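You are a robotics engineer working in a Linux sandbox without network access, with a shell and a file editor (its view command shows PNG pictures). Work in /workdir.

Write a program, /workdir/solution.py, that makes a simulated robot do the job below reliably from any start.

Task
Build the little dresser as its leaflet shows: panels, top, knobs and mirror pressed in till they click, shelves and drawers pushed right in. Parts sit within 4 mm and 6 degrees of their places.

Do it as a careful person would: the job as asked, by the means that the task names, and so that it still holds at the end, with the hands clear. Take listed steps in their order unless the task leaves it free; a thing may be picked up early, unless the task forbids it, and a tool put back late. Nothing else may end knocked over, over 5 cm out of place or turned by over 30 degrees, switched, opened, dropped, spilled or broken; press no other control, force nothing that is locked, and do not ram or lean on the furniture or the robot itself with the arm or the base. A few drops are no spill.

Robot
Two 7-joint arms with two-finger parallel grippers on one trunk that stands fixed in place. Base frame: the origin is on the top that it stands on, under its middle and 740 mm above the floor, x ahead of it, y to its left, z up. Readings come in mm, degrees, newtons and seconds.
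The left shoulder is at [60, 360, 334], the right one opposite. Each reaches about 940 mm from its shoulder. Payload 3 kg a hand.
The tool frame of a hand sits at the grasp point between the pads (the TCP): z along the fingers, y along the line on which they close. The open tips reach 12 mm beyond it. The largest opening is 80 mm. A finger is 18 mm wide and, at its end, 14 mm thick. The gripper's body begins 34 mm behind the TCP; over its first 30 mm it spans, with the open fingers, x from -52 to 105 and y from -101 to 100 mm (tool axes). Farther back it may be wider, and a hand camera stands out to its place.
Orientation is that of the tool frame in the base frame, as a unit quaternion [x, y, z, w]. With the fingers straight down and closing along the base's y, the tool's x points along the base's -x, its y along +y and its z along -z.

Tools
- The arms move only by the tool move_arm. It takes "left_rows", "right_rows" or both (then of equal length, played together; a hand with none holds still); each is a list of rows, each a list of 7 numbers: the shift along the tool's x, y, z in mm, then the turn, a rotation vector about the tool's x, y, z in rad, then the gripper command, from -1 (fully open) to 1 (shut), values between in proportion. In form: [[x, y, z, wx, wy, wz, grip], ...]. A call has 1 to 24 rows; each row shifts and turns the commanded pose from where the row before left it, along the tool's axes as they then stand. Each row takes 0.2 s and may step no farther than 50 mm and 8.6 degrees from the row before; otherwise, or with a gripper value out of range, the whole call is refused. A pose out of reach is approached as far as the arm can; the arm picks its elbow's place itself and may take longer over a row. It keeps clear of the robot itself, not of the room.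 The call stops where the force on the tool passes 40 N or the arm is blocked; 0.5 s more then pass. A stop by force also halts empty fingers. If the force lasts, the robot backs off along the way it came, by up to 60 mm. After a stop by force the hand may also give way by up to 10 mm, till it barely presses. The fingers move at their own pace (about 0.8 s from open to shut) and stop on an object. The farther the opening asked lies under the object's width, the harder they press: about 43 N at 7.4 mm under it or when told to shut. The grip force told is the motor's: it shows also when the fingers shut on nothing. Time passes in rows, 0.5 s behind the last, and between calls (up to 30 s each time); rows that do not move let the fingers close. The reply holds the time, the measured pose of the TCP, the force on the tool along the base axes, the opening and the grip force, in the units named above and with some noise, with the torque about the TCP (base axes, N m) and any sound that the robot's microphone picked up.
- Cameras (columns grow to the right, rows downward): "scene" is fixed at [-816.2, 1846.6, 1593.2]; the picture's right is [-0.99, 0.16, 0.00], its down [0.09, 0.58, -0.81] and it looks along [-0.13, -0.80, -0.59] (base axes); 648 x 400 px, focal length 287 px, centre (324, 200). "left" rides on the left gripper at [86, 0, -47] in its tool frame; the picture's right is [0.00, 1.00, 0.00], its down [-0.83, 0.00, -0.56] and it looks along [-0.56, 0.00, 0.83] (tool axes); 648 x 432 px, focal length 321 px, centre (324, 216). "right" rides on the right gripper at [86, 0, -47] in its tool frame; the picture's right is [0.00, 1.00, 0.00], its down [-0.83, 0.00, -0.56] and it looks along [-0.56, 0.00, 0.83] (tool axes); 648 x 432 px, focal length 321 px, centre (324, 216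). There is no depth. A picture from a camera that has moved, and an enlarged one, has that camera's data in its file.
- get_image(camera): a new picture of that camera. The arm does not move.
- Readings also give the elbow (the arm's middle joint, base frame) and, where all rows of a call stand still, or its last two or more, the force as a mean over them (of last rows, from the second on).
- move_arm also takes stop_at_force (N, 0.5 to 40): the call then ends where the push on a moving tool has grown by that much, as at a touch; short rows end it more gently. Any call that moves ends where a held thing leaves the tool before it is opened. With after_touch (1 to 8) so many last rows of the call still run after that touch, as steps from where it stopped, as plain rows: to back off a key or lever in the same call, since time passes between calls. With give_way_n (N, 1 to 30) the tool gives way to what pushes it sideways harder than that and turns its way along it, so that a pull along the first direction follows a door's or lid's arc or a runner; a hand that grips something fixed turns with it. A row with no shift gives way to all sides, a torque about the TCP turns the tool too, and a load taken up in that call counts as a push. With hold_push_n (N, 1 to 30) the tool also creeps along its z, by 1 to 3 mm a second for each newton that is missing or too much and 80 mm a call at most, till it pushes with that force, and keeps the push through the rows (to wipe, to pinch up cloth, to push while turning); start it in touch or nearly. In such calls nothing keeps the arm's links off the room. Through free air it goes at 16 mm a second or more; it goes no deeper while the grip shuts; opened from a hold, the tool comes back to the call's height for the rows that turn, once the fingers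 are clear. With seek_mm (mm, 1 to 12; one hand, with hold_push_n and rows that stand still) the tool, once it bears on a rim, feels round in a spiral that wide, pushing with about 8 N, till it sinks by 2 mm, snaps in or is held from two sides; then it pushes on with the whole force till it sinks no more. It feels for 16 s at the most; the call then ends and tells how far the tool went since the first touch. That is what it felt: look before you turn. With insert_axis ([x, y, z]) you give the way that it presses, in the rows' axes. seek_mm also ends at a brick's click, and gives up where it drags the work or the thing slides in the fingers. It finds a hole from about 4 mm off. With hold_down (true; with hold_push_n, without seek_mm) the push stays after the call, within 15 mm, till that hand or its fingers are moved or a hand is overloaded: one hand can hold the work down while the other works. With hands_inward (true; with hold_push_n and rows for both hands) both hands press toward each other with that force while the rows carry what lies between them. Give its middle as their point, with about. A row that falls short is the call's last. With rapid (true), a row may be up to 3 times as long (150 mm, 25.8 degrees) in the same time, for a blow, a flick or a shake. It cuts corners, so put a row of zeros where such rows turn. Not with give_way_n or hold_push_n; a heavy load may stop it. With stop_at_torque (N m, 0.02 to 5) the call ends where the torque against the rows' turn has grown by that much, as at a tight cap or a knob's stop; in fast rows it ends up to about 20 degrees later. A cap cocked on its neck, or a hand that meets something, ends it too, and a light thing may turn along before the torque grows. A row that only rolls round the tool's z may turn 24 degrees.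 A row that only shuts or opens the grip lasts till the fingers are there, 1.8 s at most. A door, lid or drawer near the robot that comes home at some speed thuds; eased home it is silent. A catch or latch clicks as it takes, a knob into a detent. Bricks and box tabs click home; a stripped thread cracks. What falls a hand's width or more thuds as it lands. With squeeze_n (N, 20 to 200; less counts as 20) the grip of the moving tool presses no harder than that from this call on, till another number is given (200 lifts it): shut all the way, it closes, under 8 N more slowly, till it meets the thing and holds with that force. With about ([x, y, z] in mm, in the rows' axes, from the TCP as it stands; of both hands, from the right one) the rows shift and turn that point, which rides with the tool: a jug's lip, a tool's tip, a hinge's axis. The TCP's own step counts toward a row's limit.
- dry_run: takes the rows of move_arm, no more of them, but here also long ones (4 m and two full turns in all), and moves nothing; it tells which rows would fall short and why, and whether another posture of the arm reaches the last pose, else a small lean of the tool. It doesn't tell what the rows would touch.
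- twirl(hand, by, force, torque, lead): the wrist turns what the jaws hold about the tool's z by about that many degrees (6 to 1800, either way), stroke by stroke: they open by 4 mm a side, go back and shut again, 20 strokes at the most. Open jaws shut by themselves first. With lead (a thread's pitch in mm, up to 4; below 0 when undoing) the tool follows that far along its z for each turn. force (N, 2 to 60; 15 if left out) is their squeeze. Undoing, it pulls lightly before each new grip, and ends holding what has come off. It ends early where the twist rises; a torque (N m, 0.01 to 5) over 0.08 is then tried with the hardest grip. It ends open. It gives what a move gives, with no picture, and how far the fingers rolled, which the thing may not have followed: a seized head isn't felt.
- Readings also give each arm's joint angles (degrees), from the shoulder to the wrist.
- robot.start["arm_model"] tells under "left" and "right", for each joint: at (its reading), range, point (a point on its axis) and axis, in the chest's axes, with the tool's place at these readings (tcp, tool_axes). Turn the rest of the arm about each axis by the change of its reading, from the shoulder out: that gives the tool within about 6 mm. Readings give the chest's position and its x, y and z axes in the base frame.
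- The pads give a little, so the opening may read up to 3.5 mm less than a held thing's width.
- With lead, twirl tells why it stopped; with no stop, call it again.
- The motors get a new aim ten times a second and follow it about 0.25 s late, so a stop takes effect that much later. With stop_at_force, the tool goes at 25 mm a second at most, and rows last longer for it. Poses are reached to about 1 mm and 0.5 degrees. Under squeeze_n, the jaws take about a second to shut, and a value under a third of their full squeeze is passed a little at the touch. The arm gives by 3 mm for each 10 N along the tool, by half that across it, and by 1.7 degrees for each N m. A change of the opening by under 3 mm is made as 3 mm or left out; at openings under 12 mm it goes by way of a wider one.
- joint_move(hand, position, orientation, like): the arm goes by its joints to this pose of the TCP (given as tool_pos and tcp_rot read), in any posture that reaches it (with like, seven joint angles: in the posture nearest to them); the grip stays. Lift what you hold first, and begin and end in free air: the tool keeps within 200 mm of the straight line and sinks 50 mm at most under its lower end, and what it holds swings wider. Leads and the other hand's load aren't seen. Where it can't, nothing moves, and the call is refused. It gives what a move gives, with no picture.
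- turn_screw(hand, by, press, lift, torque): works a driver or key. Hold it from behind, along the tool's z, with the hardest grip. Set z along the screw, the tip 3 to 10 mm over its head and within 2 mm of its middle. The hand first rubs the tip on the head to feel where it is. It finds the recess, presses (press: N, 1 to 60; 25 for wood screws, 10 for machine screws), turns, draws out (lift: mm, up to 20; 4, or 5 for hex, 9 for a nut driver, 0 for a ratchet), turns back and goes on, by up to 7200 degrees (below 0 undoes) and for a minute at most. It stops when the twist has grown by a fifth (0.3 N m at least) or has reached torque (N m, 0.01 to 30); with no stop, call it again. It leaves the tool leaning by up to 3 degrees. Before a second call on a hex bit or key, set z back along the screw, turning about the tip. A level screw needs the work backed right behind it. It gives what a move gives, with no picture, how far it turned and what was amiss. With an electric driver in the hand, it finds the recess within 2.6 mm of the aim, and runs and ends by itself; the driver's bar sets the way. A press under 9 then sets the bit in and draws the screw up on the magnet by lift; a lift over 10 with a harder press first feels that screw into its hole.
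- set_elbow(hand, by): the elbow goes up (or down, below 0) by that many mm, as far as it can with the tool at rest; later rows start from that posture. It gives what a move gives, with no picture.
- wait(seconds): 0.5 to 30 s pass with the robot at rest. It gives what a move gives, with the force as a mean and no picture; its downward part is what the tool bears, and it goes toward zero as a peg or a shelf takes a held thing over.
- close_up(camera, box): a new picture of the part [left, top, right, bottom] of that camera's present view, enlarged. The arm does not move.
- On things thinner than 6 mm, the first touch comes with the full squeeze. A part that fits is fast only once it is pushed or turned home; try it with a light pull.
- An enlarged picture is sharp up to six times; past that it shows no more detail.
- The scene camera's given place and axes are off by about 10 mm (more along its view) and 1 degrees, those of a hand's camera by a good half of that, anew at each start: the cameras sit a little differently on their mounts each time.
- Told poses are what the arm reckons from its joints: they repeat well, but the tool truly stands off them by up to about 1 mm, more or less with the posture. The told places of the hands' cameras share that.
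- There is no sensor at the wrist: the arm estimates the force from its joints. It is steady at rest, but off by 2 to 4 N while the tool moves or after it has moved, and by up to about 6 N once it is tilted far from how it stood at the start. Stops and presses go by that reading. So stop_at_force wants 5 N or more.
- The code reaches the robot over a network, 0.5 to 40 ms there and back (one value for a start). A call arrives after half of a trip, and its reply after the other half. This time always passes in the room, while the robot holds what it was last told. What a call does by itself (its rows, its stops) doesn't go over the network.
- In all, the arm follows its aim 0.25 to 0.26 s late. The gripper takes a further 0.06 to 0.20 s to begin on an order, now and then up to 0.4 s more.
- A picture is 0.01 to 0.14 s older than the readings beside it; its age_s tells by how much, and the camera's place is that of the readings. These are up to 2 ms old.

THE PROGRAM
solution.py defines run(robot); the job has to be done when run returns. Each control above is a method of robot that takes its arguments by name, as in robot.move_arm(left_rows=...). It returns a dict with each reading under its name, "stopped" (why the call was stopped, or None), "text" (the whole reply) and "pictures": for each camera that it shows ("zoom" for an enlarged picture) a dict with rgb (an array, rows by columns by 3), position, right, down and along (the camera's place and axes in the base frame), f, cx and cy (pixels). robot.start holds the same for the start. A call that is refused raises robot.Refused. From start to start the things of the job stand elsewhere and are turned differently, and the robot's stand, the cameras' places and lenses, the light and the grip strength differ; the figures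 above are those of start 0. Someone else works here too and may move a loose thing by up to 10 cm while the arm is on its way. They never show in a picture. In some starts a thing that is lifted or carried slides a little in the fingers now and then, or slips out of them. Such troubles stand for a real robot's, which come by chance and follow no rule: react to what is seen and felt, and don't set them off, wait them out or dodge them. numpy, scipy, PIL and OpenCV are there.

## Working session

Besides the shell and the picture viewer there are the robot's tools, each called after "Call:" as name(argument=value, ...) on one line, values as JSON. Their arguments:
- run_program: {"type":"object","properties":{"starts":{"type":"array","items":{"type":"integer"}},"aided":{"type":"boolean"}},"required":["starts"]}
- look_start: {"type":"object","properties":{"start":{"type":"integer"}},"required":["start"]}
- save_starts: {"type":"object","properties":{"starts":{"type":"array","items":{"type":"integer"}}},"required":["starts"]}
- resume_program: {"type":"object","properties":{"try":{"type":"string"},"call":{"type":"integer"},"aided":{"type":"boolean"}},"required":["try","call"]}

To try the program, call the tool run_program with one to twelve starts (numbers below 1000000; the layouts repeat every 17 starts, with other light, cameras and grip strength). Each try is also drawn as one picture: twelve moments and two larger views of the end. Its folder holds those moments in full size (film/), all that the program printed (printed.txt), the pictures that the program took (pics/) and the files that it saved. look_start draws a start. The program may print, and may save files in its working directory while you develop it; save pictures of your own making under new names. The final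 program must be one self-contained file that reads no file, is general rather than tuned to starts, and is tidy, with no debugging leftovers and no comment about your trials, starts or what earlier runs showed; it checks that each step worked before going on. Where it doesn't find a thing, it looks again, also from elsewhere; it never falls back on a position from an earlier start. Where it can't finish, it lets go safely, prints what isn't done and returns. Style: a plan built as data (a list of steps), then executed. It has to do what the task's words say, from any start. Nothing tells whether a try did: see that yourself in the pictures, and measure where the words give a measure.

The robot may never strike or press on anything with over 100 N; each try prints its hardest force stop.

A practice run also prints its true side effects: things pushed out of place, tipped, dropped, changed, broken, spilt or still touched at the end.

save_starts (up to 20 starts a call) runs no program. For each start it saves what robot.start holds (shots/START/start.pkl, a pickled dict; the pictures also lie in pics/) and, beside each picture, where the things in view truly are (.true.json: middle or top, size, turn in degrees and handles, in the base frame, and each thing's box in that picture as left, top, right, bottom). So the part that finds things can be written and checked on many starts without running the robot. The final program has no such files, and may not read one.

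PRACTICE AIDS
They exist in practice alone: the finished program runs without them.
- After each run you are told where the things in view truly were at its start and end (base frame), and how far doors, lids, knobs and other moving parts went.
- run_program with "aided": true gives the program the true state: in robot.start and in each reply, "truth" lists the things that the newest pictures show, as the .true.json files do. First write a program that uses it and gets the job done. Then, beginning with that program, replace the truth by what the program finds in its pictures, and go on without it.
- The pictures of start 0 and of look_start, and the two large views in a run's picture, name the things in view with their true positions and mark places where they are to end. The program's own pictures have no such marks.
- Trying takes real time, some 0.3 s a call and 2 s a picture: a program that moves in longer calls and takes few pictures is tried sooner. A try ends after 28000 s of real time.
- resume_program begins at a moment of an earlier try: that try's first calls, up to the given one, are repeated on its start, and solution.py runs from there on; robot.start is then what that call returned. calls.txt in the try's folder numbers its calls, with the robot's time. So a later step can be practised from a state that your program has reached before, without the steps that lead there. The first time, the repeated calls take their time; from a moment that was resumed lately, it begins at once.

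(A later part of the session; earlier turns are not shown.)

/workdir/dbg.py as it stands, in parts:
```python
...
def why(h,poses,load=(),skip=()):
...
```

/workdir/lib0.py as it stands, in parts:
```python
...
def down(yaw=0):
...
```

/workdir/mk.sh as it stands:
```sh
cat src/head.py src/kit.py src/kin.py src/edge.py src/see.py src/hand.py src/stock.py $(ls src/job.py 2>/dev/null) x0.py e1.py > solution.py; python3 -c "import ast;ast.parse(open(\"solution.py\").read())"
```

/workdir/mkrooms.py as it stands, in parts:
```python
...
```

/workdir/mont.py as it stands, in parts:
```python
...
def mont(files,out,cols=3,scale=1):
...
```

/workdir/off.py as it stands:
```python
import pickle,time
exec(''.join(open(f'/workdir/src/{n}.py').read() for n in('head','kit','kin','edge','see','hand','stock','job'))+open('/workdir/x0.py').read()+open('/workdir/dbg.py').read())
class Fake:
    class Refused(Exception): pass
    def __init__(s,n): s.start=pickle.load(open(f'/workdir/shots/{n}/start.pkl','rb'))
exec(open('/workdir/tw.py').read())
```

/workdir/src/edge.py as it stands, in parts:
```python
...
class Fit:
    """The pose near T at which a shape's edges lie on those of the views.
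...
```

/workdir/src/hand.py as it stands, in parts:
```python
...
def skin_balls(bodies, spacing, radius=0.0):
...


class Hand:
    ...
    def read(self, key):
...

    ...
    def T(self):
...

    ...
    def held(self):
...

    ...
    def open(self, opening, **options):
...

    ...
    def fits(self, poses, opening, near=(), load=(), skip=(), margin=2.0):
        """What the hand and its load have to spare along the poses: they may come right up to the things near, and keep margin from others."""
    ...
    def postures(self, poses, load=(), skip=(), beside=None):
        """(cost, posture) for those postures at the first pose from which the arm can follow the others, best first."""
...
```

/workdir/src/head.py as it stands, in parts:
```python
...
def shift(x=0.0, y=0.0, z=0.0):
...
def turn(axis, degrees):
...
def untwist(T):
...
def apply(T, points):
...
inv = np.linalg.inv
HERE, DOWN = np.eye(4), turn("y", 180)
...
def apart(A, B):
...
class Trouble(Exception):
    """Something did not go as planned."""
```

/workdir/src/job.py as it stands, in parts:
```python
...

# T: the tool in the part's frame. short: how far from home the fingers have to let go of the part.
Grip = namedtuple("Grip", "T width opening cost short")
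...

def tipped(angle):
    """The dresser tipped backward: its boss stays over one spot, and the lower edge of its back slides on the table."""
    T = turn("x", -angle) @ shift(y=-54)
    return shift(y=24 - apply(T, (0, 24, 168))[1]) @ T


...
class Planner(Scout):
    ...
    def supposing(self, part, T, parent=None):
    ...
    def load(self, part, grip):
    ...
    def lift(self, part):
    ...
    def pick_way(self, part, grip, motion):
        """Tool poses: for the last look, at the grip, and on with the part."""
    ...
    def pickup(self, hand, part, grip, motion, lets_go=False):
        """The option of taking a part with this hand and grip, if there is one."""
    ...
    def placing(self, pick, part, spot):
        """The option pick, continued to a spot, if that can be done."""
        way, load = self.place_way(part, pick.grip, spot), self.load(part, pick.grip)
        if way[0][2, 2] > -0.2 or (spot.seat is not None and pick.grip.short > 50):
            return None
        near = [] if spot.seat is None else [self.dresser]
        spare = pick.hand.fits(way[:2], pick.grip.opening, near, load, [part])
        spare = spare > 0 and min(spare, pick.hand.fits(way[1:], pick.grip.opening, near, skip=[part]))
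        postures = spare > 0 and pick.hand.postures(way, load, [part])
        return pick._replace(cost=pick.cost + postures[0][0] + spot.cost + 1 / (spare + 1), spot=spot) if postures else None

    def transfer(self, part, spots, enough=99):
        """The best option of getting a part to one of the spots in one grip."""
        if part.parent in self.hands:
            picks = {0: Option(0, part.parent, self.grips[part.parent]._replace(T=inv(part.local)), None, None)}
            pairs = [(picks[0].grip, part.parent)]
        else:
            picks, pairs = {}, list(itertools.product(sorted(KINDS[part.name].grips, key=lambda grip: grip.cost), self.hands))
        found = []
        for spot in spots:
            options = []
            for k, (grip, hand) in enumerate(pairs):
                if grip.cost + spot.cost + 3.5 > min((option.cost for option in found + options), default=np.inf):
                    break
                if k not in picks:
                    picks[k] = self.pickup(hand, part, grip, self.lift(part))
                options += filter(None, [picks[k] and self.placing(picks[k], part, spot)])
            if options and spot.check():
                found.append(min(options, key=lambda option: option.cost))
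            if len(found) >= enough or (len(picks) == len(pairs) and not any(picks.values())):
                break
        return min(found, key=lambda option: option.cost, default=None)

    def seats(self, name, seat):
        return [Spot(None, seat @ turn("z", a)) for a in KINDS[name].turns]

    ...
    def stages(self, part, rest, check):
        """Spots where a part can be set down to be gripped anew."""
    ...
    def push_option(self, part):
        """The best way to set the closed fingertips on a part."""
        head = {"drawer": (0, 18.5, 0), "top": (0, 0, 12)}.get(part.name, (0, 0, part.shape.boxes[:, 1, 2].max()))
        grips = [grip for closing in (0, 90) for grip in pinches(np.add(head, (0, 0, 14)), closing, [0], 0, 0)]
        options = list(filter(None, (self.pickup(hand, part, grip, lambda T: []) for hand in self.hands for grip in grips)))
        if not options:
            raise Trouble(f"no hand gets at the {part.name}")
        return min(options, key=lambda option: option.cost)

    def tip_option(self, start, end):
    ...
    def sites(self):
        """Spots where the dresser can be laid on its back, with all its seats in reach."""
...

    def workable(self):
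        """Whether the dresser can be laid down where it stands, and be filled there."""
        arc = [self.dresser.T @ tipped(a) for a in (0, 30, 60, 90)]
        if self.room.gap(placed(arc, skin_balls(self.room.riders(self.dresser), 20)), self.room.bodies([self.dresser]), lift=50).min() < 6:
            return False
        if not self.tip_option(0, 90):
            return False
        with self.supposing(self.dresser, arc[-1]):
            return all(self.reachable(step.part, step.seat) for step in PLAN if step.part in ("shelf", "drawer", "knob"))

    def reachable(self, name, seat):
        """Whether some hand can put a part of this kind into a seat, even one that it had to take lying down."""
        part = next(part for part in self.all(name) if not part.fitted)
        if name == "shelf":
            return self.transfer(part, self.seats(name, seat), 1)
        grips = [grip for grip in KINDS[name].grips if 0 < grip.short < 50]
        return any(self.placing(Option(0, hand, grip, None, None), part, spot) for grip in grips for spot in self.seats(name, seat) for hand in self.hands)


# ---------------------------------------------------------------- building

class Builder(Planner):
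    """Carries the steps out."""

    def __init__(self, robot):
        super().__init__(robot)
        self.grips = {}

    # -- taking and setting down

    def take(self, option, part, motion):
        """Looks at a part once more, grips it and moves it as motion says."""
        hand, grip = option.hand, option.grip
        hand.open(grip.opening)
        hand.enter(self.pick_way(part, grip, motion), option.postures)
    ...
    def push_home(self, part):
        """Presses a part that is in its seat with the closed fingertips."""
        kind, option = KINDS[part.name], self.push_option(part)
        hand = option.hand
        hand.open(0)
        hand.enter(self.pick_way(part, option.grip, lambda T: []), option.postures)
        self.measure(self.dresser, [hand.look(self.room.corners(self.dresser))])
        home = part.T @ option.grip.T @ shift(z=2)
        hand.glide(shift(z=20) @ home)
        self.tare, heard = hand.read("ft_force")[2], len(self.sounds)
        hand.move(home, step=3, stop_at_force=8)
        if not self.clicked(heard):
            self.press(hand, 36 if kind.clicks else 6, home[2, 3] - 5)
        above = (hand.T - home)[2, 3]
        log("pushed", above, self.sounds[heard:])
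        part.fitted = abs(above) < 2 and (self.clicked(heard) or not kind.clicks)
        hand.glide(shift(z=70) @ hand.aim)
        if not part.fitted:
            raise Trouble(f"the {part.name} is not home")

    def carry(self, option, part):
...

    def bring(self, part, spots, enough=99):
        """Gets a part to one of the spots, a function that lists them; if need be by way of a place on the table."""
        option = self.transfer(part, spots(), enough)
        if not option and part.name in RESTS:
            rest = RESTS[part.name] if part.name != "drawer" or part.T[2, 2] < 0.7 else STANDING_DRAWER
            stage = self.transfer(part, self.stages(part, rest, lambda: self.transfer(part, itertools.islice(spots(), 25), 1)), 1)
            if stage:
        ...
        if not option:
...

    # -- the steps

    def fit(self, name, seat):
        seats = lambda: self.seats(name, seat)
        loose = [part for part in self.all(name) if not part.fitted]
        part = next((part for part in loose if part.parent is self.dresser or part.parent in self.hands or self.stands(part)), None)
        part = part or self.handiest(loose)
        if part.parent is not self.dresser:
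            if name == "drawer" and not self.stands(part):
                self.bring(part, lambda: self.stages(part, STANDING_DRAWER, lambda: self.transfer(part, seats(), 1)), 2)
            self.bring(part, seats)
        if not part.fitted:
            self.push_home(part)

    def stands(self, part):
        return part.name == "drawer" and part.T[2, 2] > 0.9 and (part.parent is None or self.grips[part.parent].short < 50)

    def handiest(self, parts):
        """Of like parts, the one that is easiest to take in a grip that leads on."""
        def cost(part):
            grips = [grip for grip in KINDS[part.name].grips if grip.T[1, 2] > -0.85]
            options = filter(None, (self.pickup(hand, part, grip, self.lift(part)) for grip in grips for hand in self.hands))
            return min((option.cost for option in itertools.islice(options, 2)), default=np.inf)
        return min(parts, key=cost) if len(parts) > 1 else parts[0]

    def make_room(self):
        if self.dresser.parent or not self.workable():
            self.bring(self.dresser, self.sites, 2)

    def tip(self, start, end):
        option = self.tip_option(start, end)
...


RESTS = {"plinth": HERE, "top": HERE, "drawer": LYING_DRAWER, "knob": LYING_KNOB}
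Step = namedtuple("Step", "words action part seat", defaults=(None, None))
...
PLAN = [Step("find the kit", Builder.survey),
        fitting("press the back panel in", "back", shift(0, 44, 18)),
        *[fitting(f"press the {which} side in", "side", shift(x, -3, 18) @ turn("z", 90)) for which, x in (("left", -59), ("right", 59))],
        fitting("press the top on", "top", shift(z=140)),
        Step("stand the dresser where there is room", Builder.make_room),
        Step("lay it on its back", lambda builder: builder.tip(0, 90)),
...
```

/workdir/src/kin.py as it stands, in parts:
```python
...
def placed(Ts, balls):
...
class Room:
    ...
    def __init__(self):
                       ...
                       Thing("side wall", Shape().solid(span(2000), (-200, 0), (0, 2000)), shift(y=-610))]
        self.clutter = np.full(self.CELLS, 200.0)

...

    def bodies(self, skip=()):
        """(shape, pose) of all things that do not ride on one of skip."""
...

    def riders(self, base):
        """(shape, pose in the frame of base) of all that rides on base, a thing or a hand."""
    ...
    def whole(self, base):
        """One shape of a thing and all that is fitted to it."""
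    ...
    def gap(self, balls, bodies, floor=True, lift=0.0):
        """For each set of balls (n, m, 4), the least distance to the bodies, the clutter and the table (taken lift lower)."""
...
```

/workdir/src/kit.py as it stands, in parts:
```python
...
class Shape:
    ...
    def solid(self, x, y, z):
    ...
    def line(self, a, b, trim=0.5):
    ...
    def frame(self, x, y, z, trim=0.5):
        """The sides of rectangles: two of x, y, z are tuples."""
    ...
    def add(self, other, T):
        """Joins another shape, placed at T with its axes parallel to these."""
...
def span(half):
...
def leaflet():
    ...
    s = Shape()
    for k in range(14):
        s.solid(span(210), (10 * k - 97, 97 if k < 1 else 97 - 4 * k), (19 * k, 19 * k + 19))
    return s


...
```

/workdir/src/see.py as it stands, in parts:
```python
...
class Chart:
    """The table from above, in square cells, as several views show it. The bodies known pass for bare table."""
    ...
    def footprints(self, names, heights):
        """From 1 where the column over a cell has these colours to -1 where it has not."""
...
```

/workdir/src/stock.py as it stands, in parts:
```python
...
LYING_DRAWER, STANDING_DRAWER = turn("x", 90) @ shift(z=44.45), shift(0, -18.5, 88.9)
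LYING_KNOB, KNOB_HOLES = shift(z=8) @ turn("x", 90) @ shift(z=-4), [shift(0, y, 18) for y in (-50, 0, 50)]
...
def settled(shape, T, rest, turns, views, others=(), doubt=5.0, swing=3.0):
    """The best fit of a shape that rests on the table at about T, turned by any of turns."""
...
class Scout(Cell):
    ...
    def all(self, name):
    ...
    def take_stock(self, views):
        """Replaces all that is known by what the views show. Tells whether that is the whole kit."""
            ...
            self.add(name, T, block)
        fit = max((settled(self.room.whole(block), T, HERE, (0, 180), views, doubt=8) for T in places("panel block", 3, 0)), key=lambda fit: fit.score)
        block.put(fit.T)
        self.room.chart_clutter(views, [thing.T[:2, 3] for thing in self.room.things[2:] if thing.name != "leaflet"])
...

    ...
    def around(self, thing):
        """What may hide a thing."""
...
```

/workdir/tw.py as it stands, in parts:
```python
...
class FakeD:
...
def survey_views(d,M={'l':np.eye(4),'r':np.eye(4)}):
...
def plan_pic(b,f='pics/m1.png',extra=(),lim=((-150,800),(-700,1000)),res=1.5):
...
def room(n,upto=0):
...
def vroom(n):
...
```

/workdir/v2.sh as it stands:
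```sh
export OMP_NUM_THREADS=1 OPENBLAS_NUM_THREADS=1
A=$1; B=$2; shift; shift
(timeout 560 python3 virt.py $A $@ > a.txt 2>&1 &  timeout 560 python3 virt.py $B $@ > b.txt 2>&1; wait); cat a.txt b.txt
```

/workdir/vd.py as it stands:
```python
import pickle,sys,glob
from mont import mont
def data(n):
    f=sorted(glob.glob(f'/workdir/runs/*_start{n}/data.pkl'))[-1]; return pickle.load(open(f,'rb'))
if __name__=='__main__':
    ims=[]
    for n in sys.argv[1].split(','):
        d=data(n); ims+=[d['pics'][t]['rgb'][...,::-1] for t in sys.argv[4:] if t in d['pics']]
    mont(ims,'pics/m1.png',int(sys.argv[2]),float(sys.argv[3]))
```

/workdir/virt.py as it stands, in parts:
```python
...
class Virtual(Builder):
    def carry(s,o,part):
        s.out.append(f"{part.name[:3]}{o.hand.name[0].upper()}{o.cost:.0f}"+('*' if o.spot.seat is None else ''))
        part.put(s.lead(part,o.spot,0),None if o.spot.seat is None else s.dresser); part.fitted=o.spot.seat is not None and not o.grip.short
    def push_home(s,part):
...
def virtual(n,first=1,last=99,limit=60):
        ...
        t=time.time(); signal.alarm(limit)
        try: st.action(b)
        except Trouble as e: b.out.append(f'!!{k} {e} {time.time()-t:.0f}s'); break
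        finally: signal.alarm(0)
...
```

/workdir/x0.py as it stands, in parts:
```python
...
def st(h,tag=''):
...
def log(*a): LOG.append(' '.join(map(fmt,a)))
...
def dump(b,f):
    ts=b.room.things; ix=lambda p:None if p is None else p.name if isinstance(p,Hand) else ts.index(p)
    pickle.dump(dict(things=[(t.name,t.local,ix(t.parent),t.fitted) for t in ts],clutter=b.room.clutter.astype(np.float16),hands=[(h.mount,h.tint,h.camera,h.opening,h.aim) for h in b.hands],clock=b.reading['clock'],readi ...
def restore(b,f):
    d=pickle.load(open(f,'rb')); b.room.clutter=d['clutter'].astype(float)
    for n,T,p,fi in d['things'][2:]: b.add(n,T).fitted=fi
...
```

View /workdir/pics/m1.png

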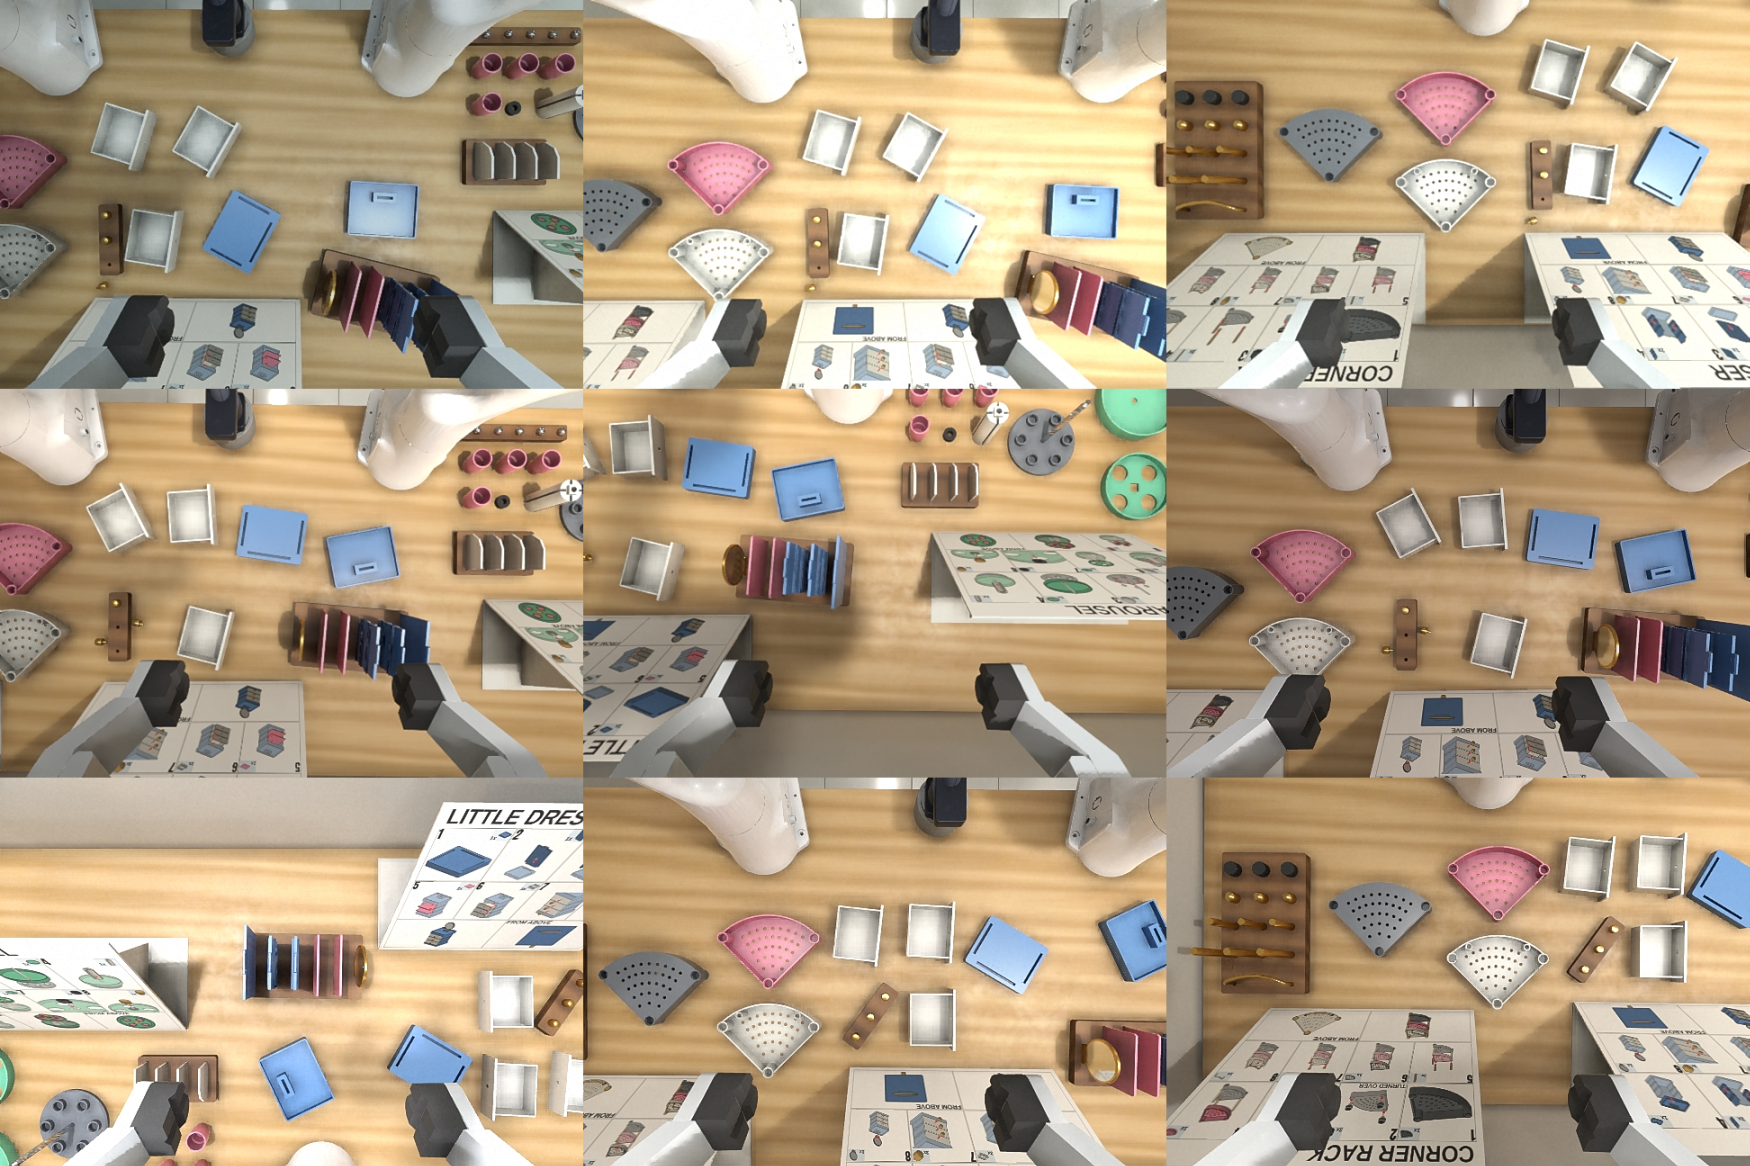

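```bash
cd /workdir && python3 - <<'E'
s=open('src/kin.py').read()
a=s.index('        self.clutter = np.full(self.CELLS, 200.0)'); z=s.index('    def bodies(')
s=s[:a]+'''        self.clutter, self.remote = np.full(self.CELLS, 200.0), np.zeros(self.CELLS[:2])

    def chart_clutter(self, views, kit):
        """Notes how far from the kit's places all lies that is neither bare table nor a known thing. Specks among the kit are sheen."""
        chart = Chart(views, self.CORNER[:2], (self.CORNER + self.CELL * np.array(self.CELLS))[:2], self.CELL, self.bodies()[2:])
        covered = ndimage.binary_opening(np.maximum(chart.footprints("wood", (0,)), chart.footprints("wood", (10,))) < 0.1, np.ones((2, 2)))
        remote = np.min([np.hypot(chart.x - x, chart.y - y) for x, y in kit], 0)
        bulky = ndimage.binary_dilation(ndimage.binary_opening(covered, np.ones((9, 9))), iterations=7)
        self.remote = remote * (covered & (bulky | (remote > 135)))
        self.assume(True)

    def assume(self, tall):
        """Takes the clutter to be the taller the farther it is from the kit; near the kit either tall or low."""
        height = np.clip(0.42 * self.remote - 40 * (not tall), 70 if tall else 33, 180) * (self.remote > 0)
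        self.clutter = ndimage.distance_transform_edt(height[..., None] <= self.CELL * np.arange(self.CELLS[2]), self.CELL) - self.CELL

'''+s[z:]
open('src/kin.py','w').write(s)
s=open('src/kit.py').read()
s=s.replace('''    for k in range(14):
        s.solid(span(210), (10 * k - 97, 97 if k < 1 else 97 - 4 * k), (19 * k, 19 * k + 19))''','''    for k in range(28):
        s.solid(span(210), (5 * k - 97, 97 - 2 * k), (9.5 * k, 9.5 * k + 9.5))''')
open('src/kit.py','w').write(s)
s=open('x0.py').read()
s=s.replace("clutter=b.room.clutter.astype(np.float16)","remote=b.room.remote").replace("b.room.clutter=d['clutter'].astype(float)","b.room.remote=d['remote'] if 'remote' in d else 150.*(d['clutter'][...,0]<=0); b.room.assume(True)")
open('x0.py','w').write(s)
E
python3 - <<'E'
exec(open('/workdir/off.py').read())
from mont import mont
from vd import data
d=data(4); mont([d['pics'][t]['rgb'][...,::-1] for t in ('lS0','lS1','lS2')],'pics/m2.png',3,0.9)
b=Builder(FakeD(4)); cal=pickle.load(open('cal.pkl','rb')); vs=survey_views(d,{s:cal.get((4,s),np.eye(4)) for s in 'lr'}); b.take_stock(vs)
for t in b.room.things[2:]:
    if t.parent is None and t.name!='leaflet': print(t.name,untwist(t.T)[[0,1,5]],[round(Fit(b.room.whole(t),t.T,[v],(3,3,0,0,0,1),b.around(t)).score,2) for v in vs])
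print([(t['name'],t['centre'],t['yaw']) for t in d['truth'] if 'block' in t['name']])
E
```

```text
plinth [339.35 461.82 150.52] [np.float64(0.92), np.float64(0.93), np.float64(0.94), np.float64(0.62), 0.0]
top [ 181.95  661.47 -104.4 ] [np.float64(0.78), np.float64(0.74), np.float64(0.73), 0.0, 0.0]
drawer [443.71 345.41 126.73] [np.float64(0.72), np.float64(0.67), np.float64(0.77), np.float64(0.53), 0.0]
drawer [235.62 347.44 127.08] [np.float64(0.79), np.float64(0.69), np.float64(0.75), np.float64(0.65), 0.0]
drawer [ 282.75  193.78 -126.82] [np.float64(0.75), np.float64(0.69), np.float64(0.77), np.float64(0.63), np.float64(0.54)]
knob block [431.84 176.05  89.94] [np.float64(0.71), np.float64(0.91), np.float64(0.87), np.float64(0.67), np.float64(0.6)]
panel block [493.52 654.06  -7.96] [np.float64(0.42), np.float64(0.47), np.float64(0.42), 0.0, 0.0]
[('knob block', [434.0, 176.0, 9.0], -90.0), ('panel block', [500.0, 691.0, 10.0], -98.0)]
```

View /workdir/pics/m2.png

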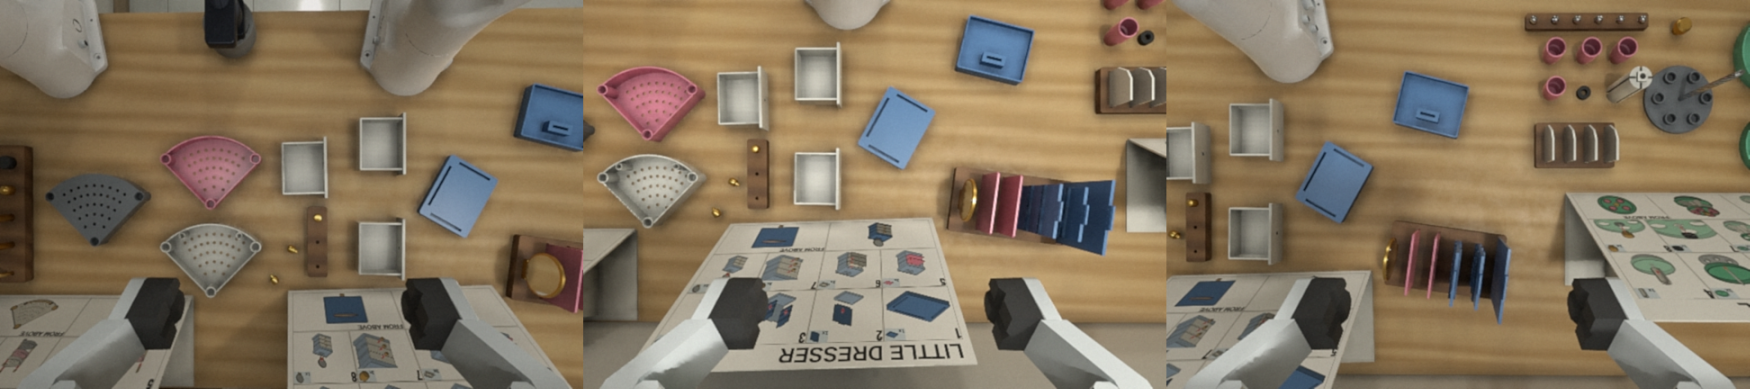

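```bash
cd /workdir && python3 - <<'E'
s=open('src/stock.py').read()
s=s.replace('''        fit = max((settled(self.room.whole(block), T, HERE, (0, 180), views, doubt=8) for T in places("panel block", 3, 0)), key=lambda fit: fit.score)
''','''        starts = [T @ shift(y=y) for T in places("panel block", 2, 0) for y in (-41, -20, 0, 20, 41)]
        fit = max((settled(self.room.whole(block), T, HERE, (0, 180), views, doubt=7) for T in starts), key=lambda fit: fit.score)
''')
open('src/stock.py','w').write(s)

s=open('src/job.py').read()
a=s.index('# T: the tool in the part'); z=s.index('def tipped(')
s=s[:a]+'''# T: the tool in the part's frame. short: how far from home the fingers have to let go of the part; None if it cannot be seated so.
Grip = namedtuple("Grip", "T width opening cost short")
# entry: how far the part goes into its seat. clear: the height over the seat from which it is brought in.
Kind = namedtuple("Kind", "grips entry clear turns clicks")
# seat: the pose in the dresser, for a place in it. check: what else has to hold there.
Spot = namedtuple("Spot", "T seat cost check", defaults=(None, 0.0, lambda: True))
Option = namedtuple("Option", "cost hand grip postures spot")


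def pinches(at, closings, leans, width, opening, cost=0.0, short=None, rest=HERE):
    """Grips from the +z of the frame rest, either way round. They close along its y turned by closings, and lean about that line."""
    return [Grip(inv(rest) @ shift(*at) @ turn("z", closing) @ turn("y", lean) @ DOWN @ turn("z", flip), width, opening, cost + abs(lean) / 15, short)
            for closing in closings for lean in leans for flip in (0, 180)]


def boss_grips():
    """The top is seated only with the camera behind it, from where that sees the dresser."""
    return [grip._replace(short=0 if grip.T[1, 0] > 0 else None) for grip in pinches((0, 24, 28), [90], LEANS + (-40, 40), 46, 62)]


def top_grips():
    rims = [((x, y, 25), 0) for x in (0, -40, 40) for y in (-52.5, 52.5) if x or y < 0] + [((x, 0, 25), 90) for x in (-66.5, 66.5)]
    return boss_grips() + [grip for at, closing in rims for grip in pinches(at, [closing], [0], 3, 14, 4)]


def drawer_grips():
    """By the front, to seat a drawer that stands on its back; by a side wall, aslant, to stand it so; by any wall, to move it."""
    grips = [grip for x in (0, -25, 25) for grip in pinches((x, 18.5, 5), [0], [0], 37, 52, abs(x) / 10, 10.5)]
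    for x in (-50, 50):
        for z, lean in ((-34, 45), (-44, 45), (-40, 38), (-32, 52)):
            grips += pinches((x, 28, z), [90], [lean], 3, 18, abs(lean - 45) / 15 - lean / 15)
        for y in (0, -18, 25):
            grips += pinches((x, y, 27), [90], (0, -15, 15), 3, 16, 1 + abs(y) / 20, rest=LYING_DRAWER)
    for x, (y, width) in itertools.product((0, -25, 25), ((42.8, 3), (-42, 5))):
        grips += pinches((x, y, 28), [0], (0, -15, 15), width, 17, 1.5 + abs(x) / 20, rest=LYING_DRAWER)
    return grips


def knob_grips():
    """Along its axis or aslant, to seat a knob; from any side, to get a lying one out of a tight place."""
    grips = pinches((0, 0, 15), (0, 90, 45, 135), [0], 16, 28, short=0)
    for lean, z in ((45, 14.3), (52, 14), (60, 13.3)):
        grips += pinches((0, 8.2, z), [90], [lean], 16, 26, -2, 2)
    grips += pinches((0, 8.2, -1), [90], [135], 16, 26, -6)
    for closing, lean, aside in itertools.product(range(0, 180, 15), (0, -20, 20), (0, -5, 5)):
        square = closing % 90 == 0
        at = apply(turn("z", closing), (aside, 0, 14.5 + abs(lean) / 8))
        grips += pinches(at, [closing], [lean], 19, 27 if closing == 90 else 32, 1 + abs(aside) / 4 + (closing != 90) + 2 * (not square), rest=LYING_KNOB)
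    return grips


LEANS = (0, -15, 15, -30, 30)
PANEL_GRIPS = pinches((0, 0, 116), [0], LEANS, 5, 18, short=0)
TIP_GRIPS = [Grip(shift(0, 23, 169) @ turn("x", lean) @ DOWN @ turn("z", -90), 46, 58, 0, None) for lean in (48, 40)]
KINDS = {
    "back": Kind(PANEL_GRIPS, 9, 70, (0, 180), True),
    "side": Kind(PANEL_GRIPS, 9, 150, (0, 180), True),
    "top": Kind(top_grips(), 8, 95, (0,), True),
    "shelf": Kind([grip for x in (0, -30, 30) for grip in pinches((x, 0, 82), [0], LEANS, 4, 16, abs(x) / 15, 0)], 88, 150, (0, 180), False),
    "drawer": Kind(drawer_grips(), 84, 150, (0,), False),
    "knob": Kind(knob_grips(), 8, 70, range(0, 360, 30), True),
    "mirror": Kind(pinches((0, 0, 72), [0], LEANS, 6, 18, short=0), 12, 80, (0, 180), True)}


'''+s[z:]
s=s.replace('''        if way[0][2, 2] > -0.2 or (spot.seat is not None and pick.grip.short > 50):
            return None
''','''        if way[0][2, 2] > -0.2:
            return None
''')
a=s.index('    def transfer('); z=s.index('    def seats(')
s=s[:a]+'''    def grips_of(self, part):
        """The grips on a part, the cheapest first. The dresser is taken by its top or, without that, by its back."""
        if part is not self.dresser:
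            return sorted(KINDS[part.name].grips, key=lambda grip: grip.cost)
        fitted = {thing.name: thing.local for thing in self.room.things if thing.parent is part and thing.fitted}
        name, grips = ("top", boss_grips()) if "top" in fitted else ("back", PANEL_GRIPS)
        return [grip._replace(T=fitted[name] @ grip.T, short=None) for grip in grips if name in fitted]

    def picks(self, part, grips):
        """The ways of taking a part, or the one in which it is held."""
        if part.parent in self.hands:
            return [Option(0, part.parent, self.grips[part.parent]._replace(T=inv(part.local)), None, None)]
        return filter(None, (self.pickup(hand, part, grip, self.lift(part)) for grip in grips for hand in self.hands))

    def transfer(self, part, spots, enough=99):
        """The best option of getting a part to one of the spots in one grip; the search ends with enough spots that will do."""
        found, picks = [], None
        for spot in spots:
            if picks is None:
                ending = spot.T if spot.seat is None else self.dresser.T @ spot.seat
                grips = [grip for grip in self.grips_of(part) if (ending @ grip.T)[2, 2] < -0.2 and (spot.seat is None or grip.short is not None)]
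                picks = self.picks(part, grips)
            picks, these = itertools.tee(picks)
            options, tried = [], 0
            for tried, pick in enumerate(itertools.islice(these, 12), 1):
                if pick.grip.cost + spot.cost + 3.5 > min((option.cost for option in found + options), default=np.inf):
                    break
                if spot.seat is None or pick.grip.short is not None:
                    options += filter(None, [self.placing(pick, part, spot)])
            if options and spot.check():
                found.append(min(options, key=lambda option: option.cost))
            if len(found) >= enough or not tried:
                break
        return min(found, key=lambda option: option.cost, default=None)

'''+s[z:]
a=s.index('    def workable('); z=s.index('# ---------------------------------------------------------------- building')
s=s[:a]+'''    def workable(self):
        """Whether the dresser can be laid down where it stands, and be filled there."""
        arc = [self.dresser.T @ tipped(a) for a in (0, 30, 60, 90)]
        if self.room.gap(placed(arc, skin_balls(self.room.riders(self.dresser), 20)), self.room.bodies([self.dresser]), lift=50).min() < 6:
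            return False
        if not self.tip_option(0, 90):
            return False
        with self.supposing(self.dresser, arc[-1]):
            near = [part for part in self.loose("shelf") + self.loose("drawer") if apart(part.T, arc[-1] @ shift(z=80)) < 300]
            return all(any(self.picks(part, self.grips_of(part))) for part in near) \\
                and all(self.reachable(step.part, step.seat) for step in PLAN if step.part in ("shelf", "drawer", "knob"))

    def loose(self, name):
        return [part for part in self.all(name) if not part.fitted]

    def reachable(self, name, seat):
        """Whether some hand can put a part of this kind into a seat, even one that it had to take lying down."""
        part = self.loose(name)[0]
        if name == "shelf":
            return self.transfer(part, self.seats(name, seat), 1)
        picks = [Option(0, hand, grip, None, None) for grip in KINDS[name].grips if grip.short for hand in self.hands]
        return any(self.placing(pick, part, spot) for pick in picks for spot in self.seats(name, seat))

    def next_move(self, part, seat):
        """The option that seats a part or, failing that, brings it a step nearer to that."""
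        seating = lambda enough=1: self.transfer(part, self.seats(part.name, seat), enough)
        raising = lambda enough=1: self.transfer(part, self.stages(part, STANDING_DRAWER, seating), enough)
        aslant = lambda: any(self.picks(part, [grip for grip in self.grips_of(part) if 0.5 < -grip.T[2, 2] < 0.9]))
        if part.name == "drawer":
            return seating(99) or raising(2) or self.transfer(part, self.stages(part, LYING_DRAWER, aslant), 2)
        return seating(99) or part.name in RESTS and self.transfer(part, self.stages(part, RESTS[part.name], seating), 1)


'''+s[z:]
a=s.index('    def bring('); z=s.index('    def tip(self')
s=s[:a]+'''    # -- the steps

    def fit(self, name, seat):
        """Gets a loose part of this kind into its seat; if need be by way of places on the table, or after moving the dresser."""
        for _ in range(6):
            parts = sorted(self.loose(name), key=lambda part: (part.parent not in (self.dresser, *self.hands), part is not self.latest, self.hardship(part)))
            if parts[0].parent is self.dresser:
                return self.push_home(parts[0])
            option, part = next(((option, part) for part in parts if (option := self.next_move(part, seat))), (None, self.dresser))
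            if not option and self.dresser.T[2, 2] > 0.9 and not parts[0].parent in self.hands:
                option = self.transfer(part, self.stages(part, HERE, lambda: self.transfer(parts[0], self.seats(name, seat), 1)), 1)
            if not option:
                break
            self.carry(option, part)
            if part.fitted:
                return
        raise Trouble(f"no grip gets the {name} to its place")

    def hardship(self, part):
        """How hard a part is to take."""
        return min((pick.cost for pick in itertools.islice(self.picks(part, self.grips_of(part)), 2)), default=np.inf)

    def make_room(self):
        if self.dresser.parent or not self.workable():
            option = self.transfer(self.dresser, self.sites(), 2)
            if not option:
                raise Trouble("there is no room to lay the dresser down")
            self.carry(option, self.dresser)

'''+s[z:]
s=s.replace('RESTS = {"plinth": HERE, "top": HERE, "drawer": LYING_DRAWER, "knob": LYING_KNOB}','RESTS = {"top": HERE, "knob": LYING_KNOB}')
s=s.replace("        self.grips = {}\n","        self.grips, self.latest = {}, None\n").replace('''        hand = option.hand
        log("carry"''','''        hand, self.latest = option.hand, part
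        log("carry"''')
open('src/job.py','w').write(s)
s=open('virt.py').read()
s=s.replace("    def carry(s,o,part):\n","    def carry(s,o,part):\n        s.latest=part\n").replace('''        try: st.action(b)
''','''        try:
            b.room.assume(True)
            try: st.action(b)
            except Trouble as e:
                if 'timeout' in str(e): raise
                b.out.append('LOW'); b.room.assume(False); st.action(b)
''')
open('virt.py','w').write(s)
E
timeout 300 python3 mkrooms.py | grep -v True; sh v2.sh 0,1,2,3,4,5,6,7 8,9,10,11,12,13,14,15 1 99 60
```

```text
Traceback (most recent call last):
  File "/workdir/virt.py", line 31, in <module>
    for n in sys.argv[1].split(','): virtual(int(n),*map(int,sys.argv[2:]))
                                     ~~~~~~~^^^^^^^^^^^^^^^^^^^^^^^^^^^^^^^
  File "/workdir/virt.py", line 22, in virtual
    try: st.action(b)
         ~~~~~~~~~^^^
  File "<string>", line 1620, in <lambda>
  File "<string>", line 1580, in fit
  File "/workdir/virt.py", line 9, in push_home
    s.out[-1]+='p'+s.push_option(part).hand.name[0].upper(); part.fitted=True
                   ~~~~~~~~~~~~~^^^^^^
  File "<string>", line 1354, in push_option
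  File "<string>", line 1159, in pinches
TypeError: 'int' object is not iterable
Traceback (most recent call last):
  File "/workdir/virt.py", line 31, in <module>
    for n in sys.argv[1].split(','): virtual(int(n),*map(int,sys.argv[2:]))
                                     ~~~~~~~^^^^^^^^^^^^^^^^^^^^^^^^^^^^^^^
  File "/workdir/virt.py", line 22, in virtual
    try: st.action(b)
         ~~~~~~~~~^^^
  File "<string>", line 1620, in <lambda>
  File "<string>", line 1580, in fit
  File "/workdir/virt.py", line 9, in push_home
    s.out[-1]+='p'+s.push_option(part).hand.name[0].upper(); part.fitted=True
                   ~~~~~~~~~~~~~^^^^^^
  File "<string>", line 1354, in push_option
  File "<string>", line 1159, in pinches
TypeError: 'int' object is not iterable
```

```bash
cd /workdir && python3 - <<'E'
s=open('src/job.py').read()
s=s.replace("grips = [grip for closing in (0, 90) for grip in pinches(np.add(head, (0, 0, 14)), closing, [0], 0, 0)]","grips = pinches(np.add(head, (0, 0, 14)), (0, 90), [0], 0, 0)")
open('src/job.py','w').write(s)
E
sh v2.sh 0,1,2,3,4,5,6,7 8,9,10,11,12,13,14,15 1 99 60
```

```text
0 bacL4 sidL4 sidL4 topL9 pliR7* (11s) tipR2 sheL4 sheL4 draR8* draL7* draL4pL (14s) draL10* draL9* draR4pR (15s) draR11* draL5pR (5s) knoL4 (7s) knoL12* knoL6pL (7s) knoL14* knoL7pR (6s) tipR2 mirR4
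1 bacL4 sidL4 sidL4 topR5 pliR7* (11s) tipR2 sheL4 sheL4 draL7* draL6pL draL9* draL4pR draR7* draL5pR knoL4 (6s) knoL4 (6s) knoL9* knoL7pR (10s) tipR2 mirR4
2 bacL5 sidL5 sidL4 topR7 pliR7* (10s) tipR2 sheR4 sheR4 draR10* draL5pR (6s) draR7* draL5pR (6s) draL7* draL8* draR5pR (10s) knoL5 (8s) knoL8* knoL6pR (12s) LOW !!14 no grip gets the knob to its place 10s
3 bacL5 sidR4 sidR4 topR5 pliR9* (9s) tipR4 sheR4 sheR4 draR7* draR5pR (5s) draR7* draR4pR draR8* draL10pR knoR7 (5s) knoL11* knoR7pR (6s) knoL12* knoR7pR (6s) tipR5 mirR4
4 bacL7 sidL5 sidL7 topL8 pliL10* (11s) tipL3 sheL4 sheL4 draR8* draL7pL (13s) draL9* draL5pL (7s) draL12* draL5pL (6s) knoL6 (7s) knoR13* knoL10pL (12s) LOW knoL12* knoL9pL (9s) tipL2 mirL4
5 bacL5 sidL7 sidL5 topL11 pliR8* (11s) tipR3 sheL4 sheL5 draR8* draR4pR draR6* draL5pR draR8* draL6* draR5pR (10s) knoR4 knoL9* knoL6pR (7s) knoL9* knoL10pR tipR2 mirL5
6 bacL5 sidL6 sidL5 topL10 pliR8* (11s) tipR2 sheL5 sheL5 draL7* draL5pR (5s) draL10* draR8* draL5pR (14s) draL7* draR8* draR5pR (9s) knoR5 (6s) knoR5 (6s) knoR5 tipR2 mirR4
7 bacR7 sidR4 sidR4 topL11* topR6 pliR7* (8s) tipR2 sheR4 sheR4 draR7* draL6pL (6s) draL8* draL5pR (6s) draL7* draL8* draL5pR (10s) knoL4 (7s) knoL5 (8s) knoR11* knoL7pR (7s) tipR2 mirL5
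8 bacL5 sidL5 sidL4 topR10 tipR3 sheR4 sheR4 draL7* draL5pL (6s) draR8* draL4pL draL7* draL7* draL5pR (7s) knoR7pL knoL10* knoL6pR (8s) knoR12* knoR9pR (6s) tipR3 mirR4
9 bacL5 sidR5 sidL4 topR5 pliR8* (12s) tipR2 sheL4 sheR4 draR6* draL5pL (5s) draL9* draL5pR (5s) draL7* draR8* draL5pR (9s) knoR10* knoL8pL (17s) LOW !!13 no grip gets the knob to its place 16s
10 bacL4 sidL4 sidL4 topR6 pliR7* (9s) tipR2 sheL4 sheL4 draL7* draL4pL draL7* draR8* draL4pR (12s) draR8* draR7* draR6pR (9s) knoL4 (6s) knoL12* knoL8pL (6s) knoL9* knoL9* knoL10pR (5s) tipR2 mirR4
11 bacL4 sidL4 sidL4 topR5 pliR8* (9s) tipR2 sheL4 sheL4 draL8* draL6pL (6s) draL7* draR5* draL4pR (12s) draR9* draL9* draR4pR (7s) knoR10* knoL7pR (11s) knoR8pR (6s) LOW !!14 no grip gets the knob to its place 8s
12 bacL4 sidL4 sidL4 topR6 pliR7* (17s) tipR2 sheL4 sheL4 draL7* draL5pR (6s) draL7* draR6* draL4pR (12s) draR8* draL5pR knoL10* knoL7pL (8s) knoR11* knoL8pL (7s) knoR12* knoL7pR (6s) tipR3 mirL6
13 bacL4 sidR4 sidL5 topR5 pliL7* (9s) tipL3 sheL5 sheL5 draR7* draL5pL draR7* draL4pL draR8* draL5pL knoL7pL knoL13* knoL7pL (6s) knoL14* knoL7pL (5s) tipL3 mirL5
14 bacL5 sidR4 sidR4 LOW !!4 timeout 60s
15 bacL4 sidL6 sidL4 topR5 pliR7* (16s) tipR2 sheL4 sheR6 draL7* draL5pR draL8* draR4pR draR11* draR5pR knoR9* knoL7pR (7s) knoR9* knoL6pR (8s) knoL11* knoL7pR (5s) tipR2 LOW !!16 no grip gets the mirror to its place 52s
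```

```bash
cd /workdir && cat >> tw.py <<'E'
def best_picks(b,part,n=5):
    out=[]
    for g in b.grips_of(part):
        way=b.pick_way(part,g,b.lift(part))
        if way[0][2,2]>-0.2: continue
        h=b.hands[0]; s=min(h.fits(way[:2],g.opening,[part.root]),h.fits(way[1:],g.opening,[part.root],skip=[part])); out.append((s,g,way))
    out.sort(key=lambda x:-x[0])
    print(part.name,part.T[:3,3],sum(s>0 for s,_,_ in out),'fit;',' '.join(f"{np.degrees(np.arccos(-w[0][2,2])):.0f}:{s:.1f}"+(''.join(h.name[0].upper() for h in b.hands if h.postures(w,b.load(part,g))) if s>0 else '') for s,g,w in out[:n])); return out
E
python3 - <<'E'
exec(open('off.py').read())
from mont import mont
ims=[]
for n in (2,9,11,14,15):
    b=vroom(n); b.room.assume(False); name={14:'top',15:'mirror'}.get(n,'knob'); print(n)
    for p in b.loose(name):
        o=best_picks(b,p,8)
        if n==14:
            for s,g,w in o[:1]+o[3:4]+o[6:7]: why(b.hands[1],w,b.load(p,g))
    x,y=p.T[:2,3]; r=90 if name=='knob' else 270
    im=plan_pic(b,None,res=r/180,lim=((x-r,x+r),(y-r,y+r))); cv2.putText(im,str(n),(5,20),0,.7,(0,0,0),2); ims.append(im[:356,:356])
mont(ims,'pics/m1.png',5,1)
E
```

```text
2
knob [ 465.71 -237.28    8.  ] 0 fit; 45:-9.2 20:-9.4 20:-9.4 20:-9.4 20:-9.4 20:-10.4 20:-10.4 20:-10.8
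9
knob [ 441.17 -210.83    8.  ] 0 fit; 20:-2.2 20:-2.2 0:-4.2 0:-4.2 0:-4.5 0:-4.5 20:-4.7 20:-4.7
knob [ 477.54 -203.      8.  ] 0 fit; 20:-3.4 20:-3.4 20:-5.5 20:-5.5 0:-5.6 20:-5.7 20:-5.7 20:-7.0
11
knob [ 451.12 -268.03    8.  ] 0 fit; 0:-3.6 0:-3.6 20:-3.8 20:-3.8 20:-6.5 20:-7.7 20:-7.7 20:-8.1
14
top [128.29 184.51   0.  ] 26 fit; 0:3.5 0:3.5 15:2.1 15:2.1 15:2.1 15:2.1 40:1.5 40:1.5
right [39, 39, 39, 39, 38, 38]
   room [45. 45. 45. 45. 45. 45. 45. 45.] own [ -30.61  -30.61  -30.61  -30.61  -30.61  -30.61  -97.62 -115.18] noload [ -29.42  -29.42  -29.42  -29.42  -29.42  -29.42  -97.62 -115.18]
right [36, 36, 36, 36, 36, 36]
   room [45. 45. 45. 45. 45. 45. 45. 45.] own [ -30.5   -30.5   -30.5   -30.5  -106.74 -124.8  -117.52 -118.76] noload [ -18.85  -18.85  -18.85  -18.85 -106.74 -124.8  -117.52 -118.76]
right [30, 21, 21, 21, 21, 21]
   room [45. 45. 45. 45. 45. 45. 45. 45.] own [ -30.51  -30.51  -30.51  -30.51 -119.22  -30.5   -30.5   -30.5 ] noload [  -4.28   -4.28   -4.28   -4.28 -119.22   -4.28   -4.28   -4.28]
15
mirror [577.06 201.69  19.  ] 0 fit; 30:-12.4 30:-12.4 15:-16.4 15:-16.4 0:-26.1 0:-26.1 15:-34.7 15:-34.7
```

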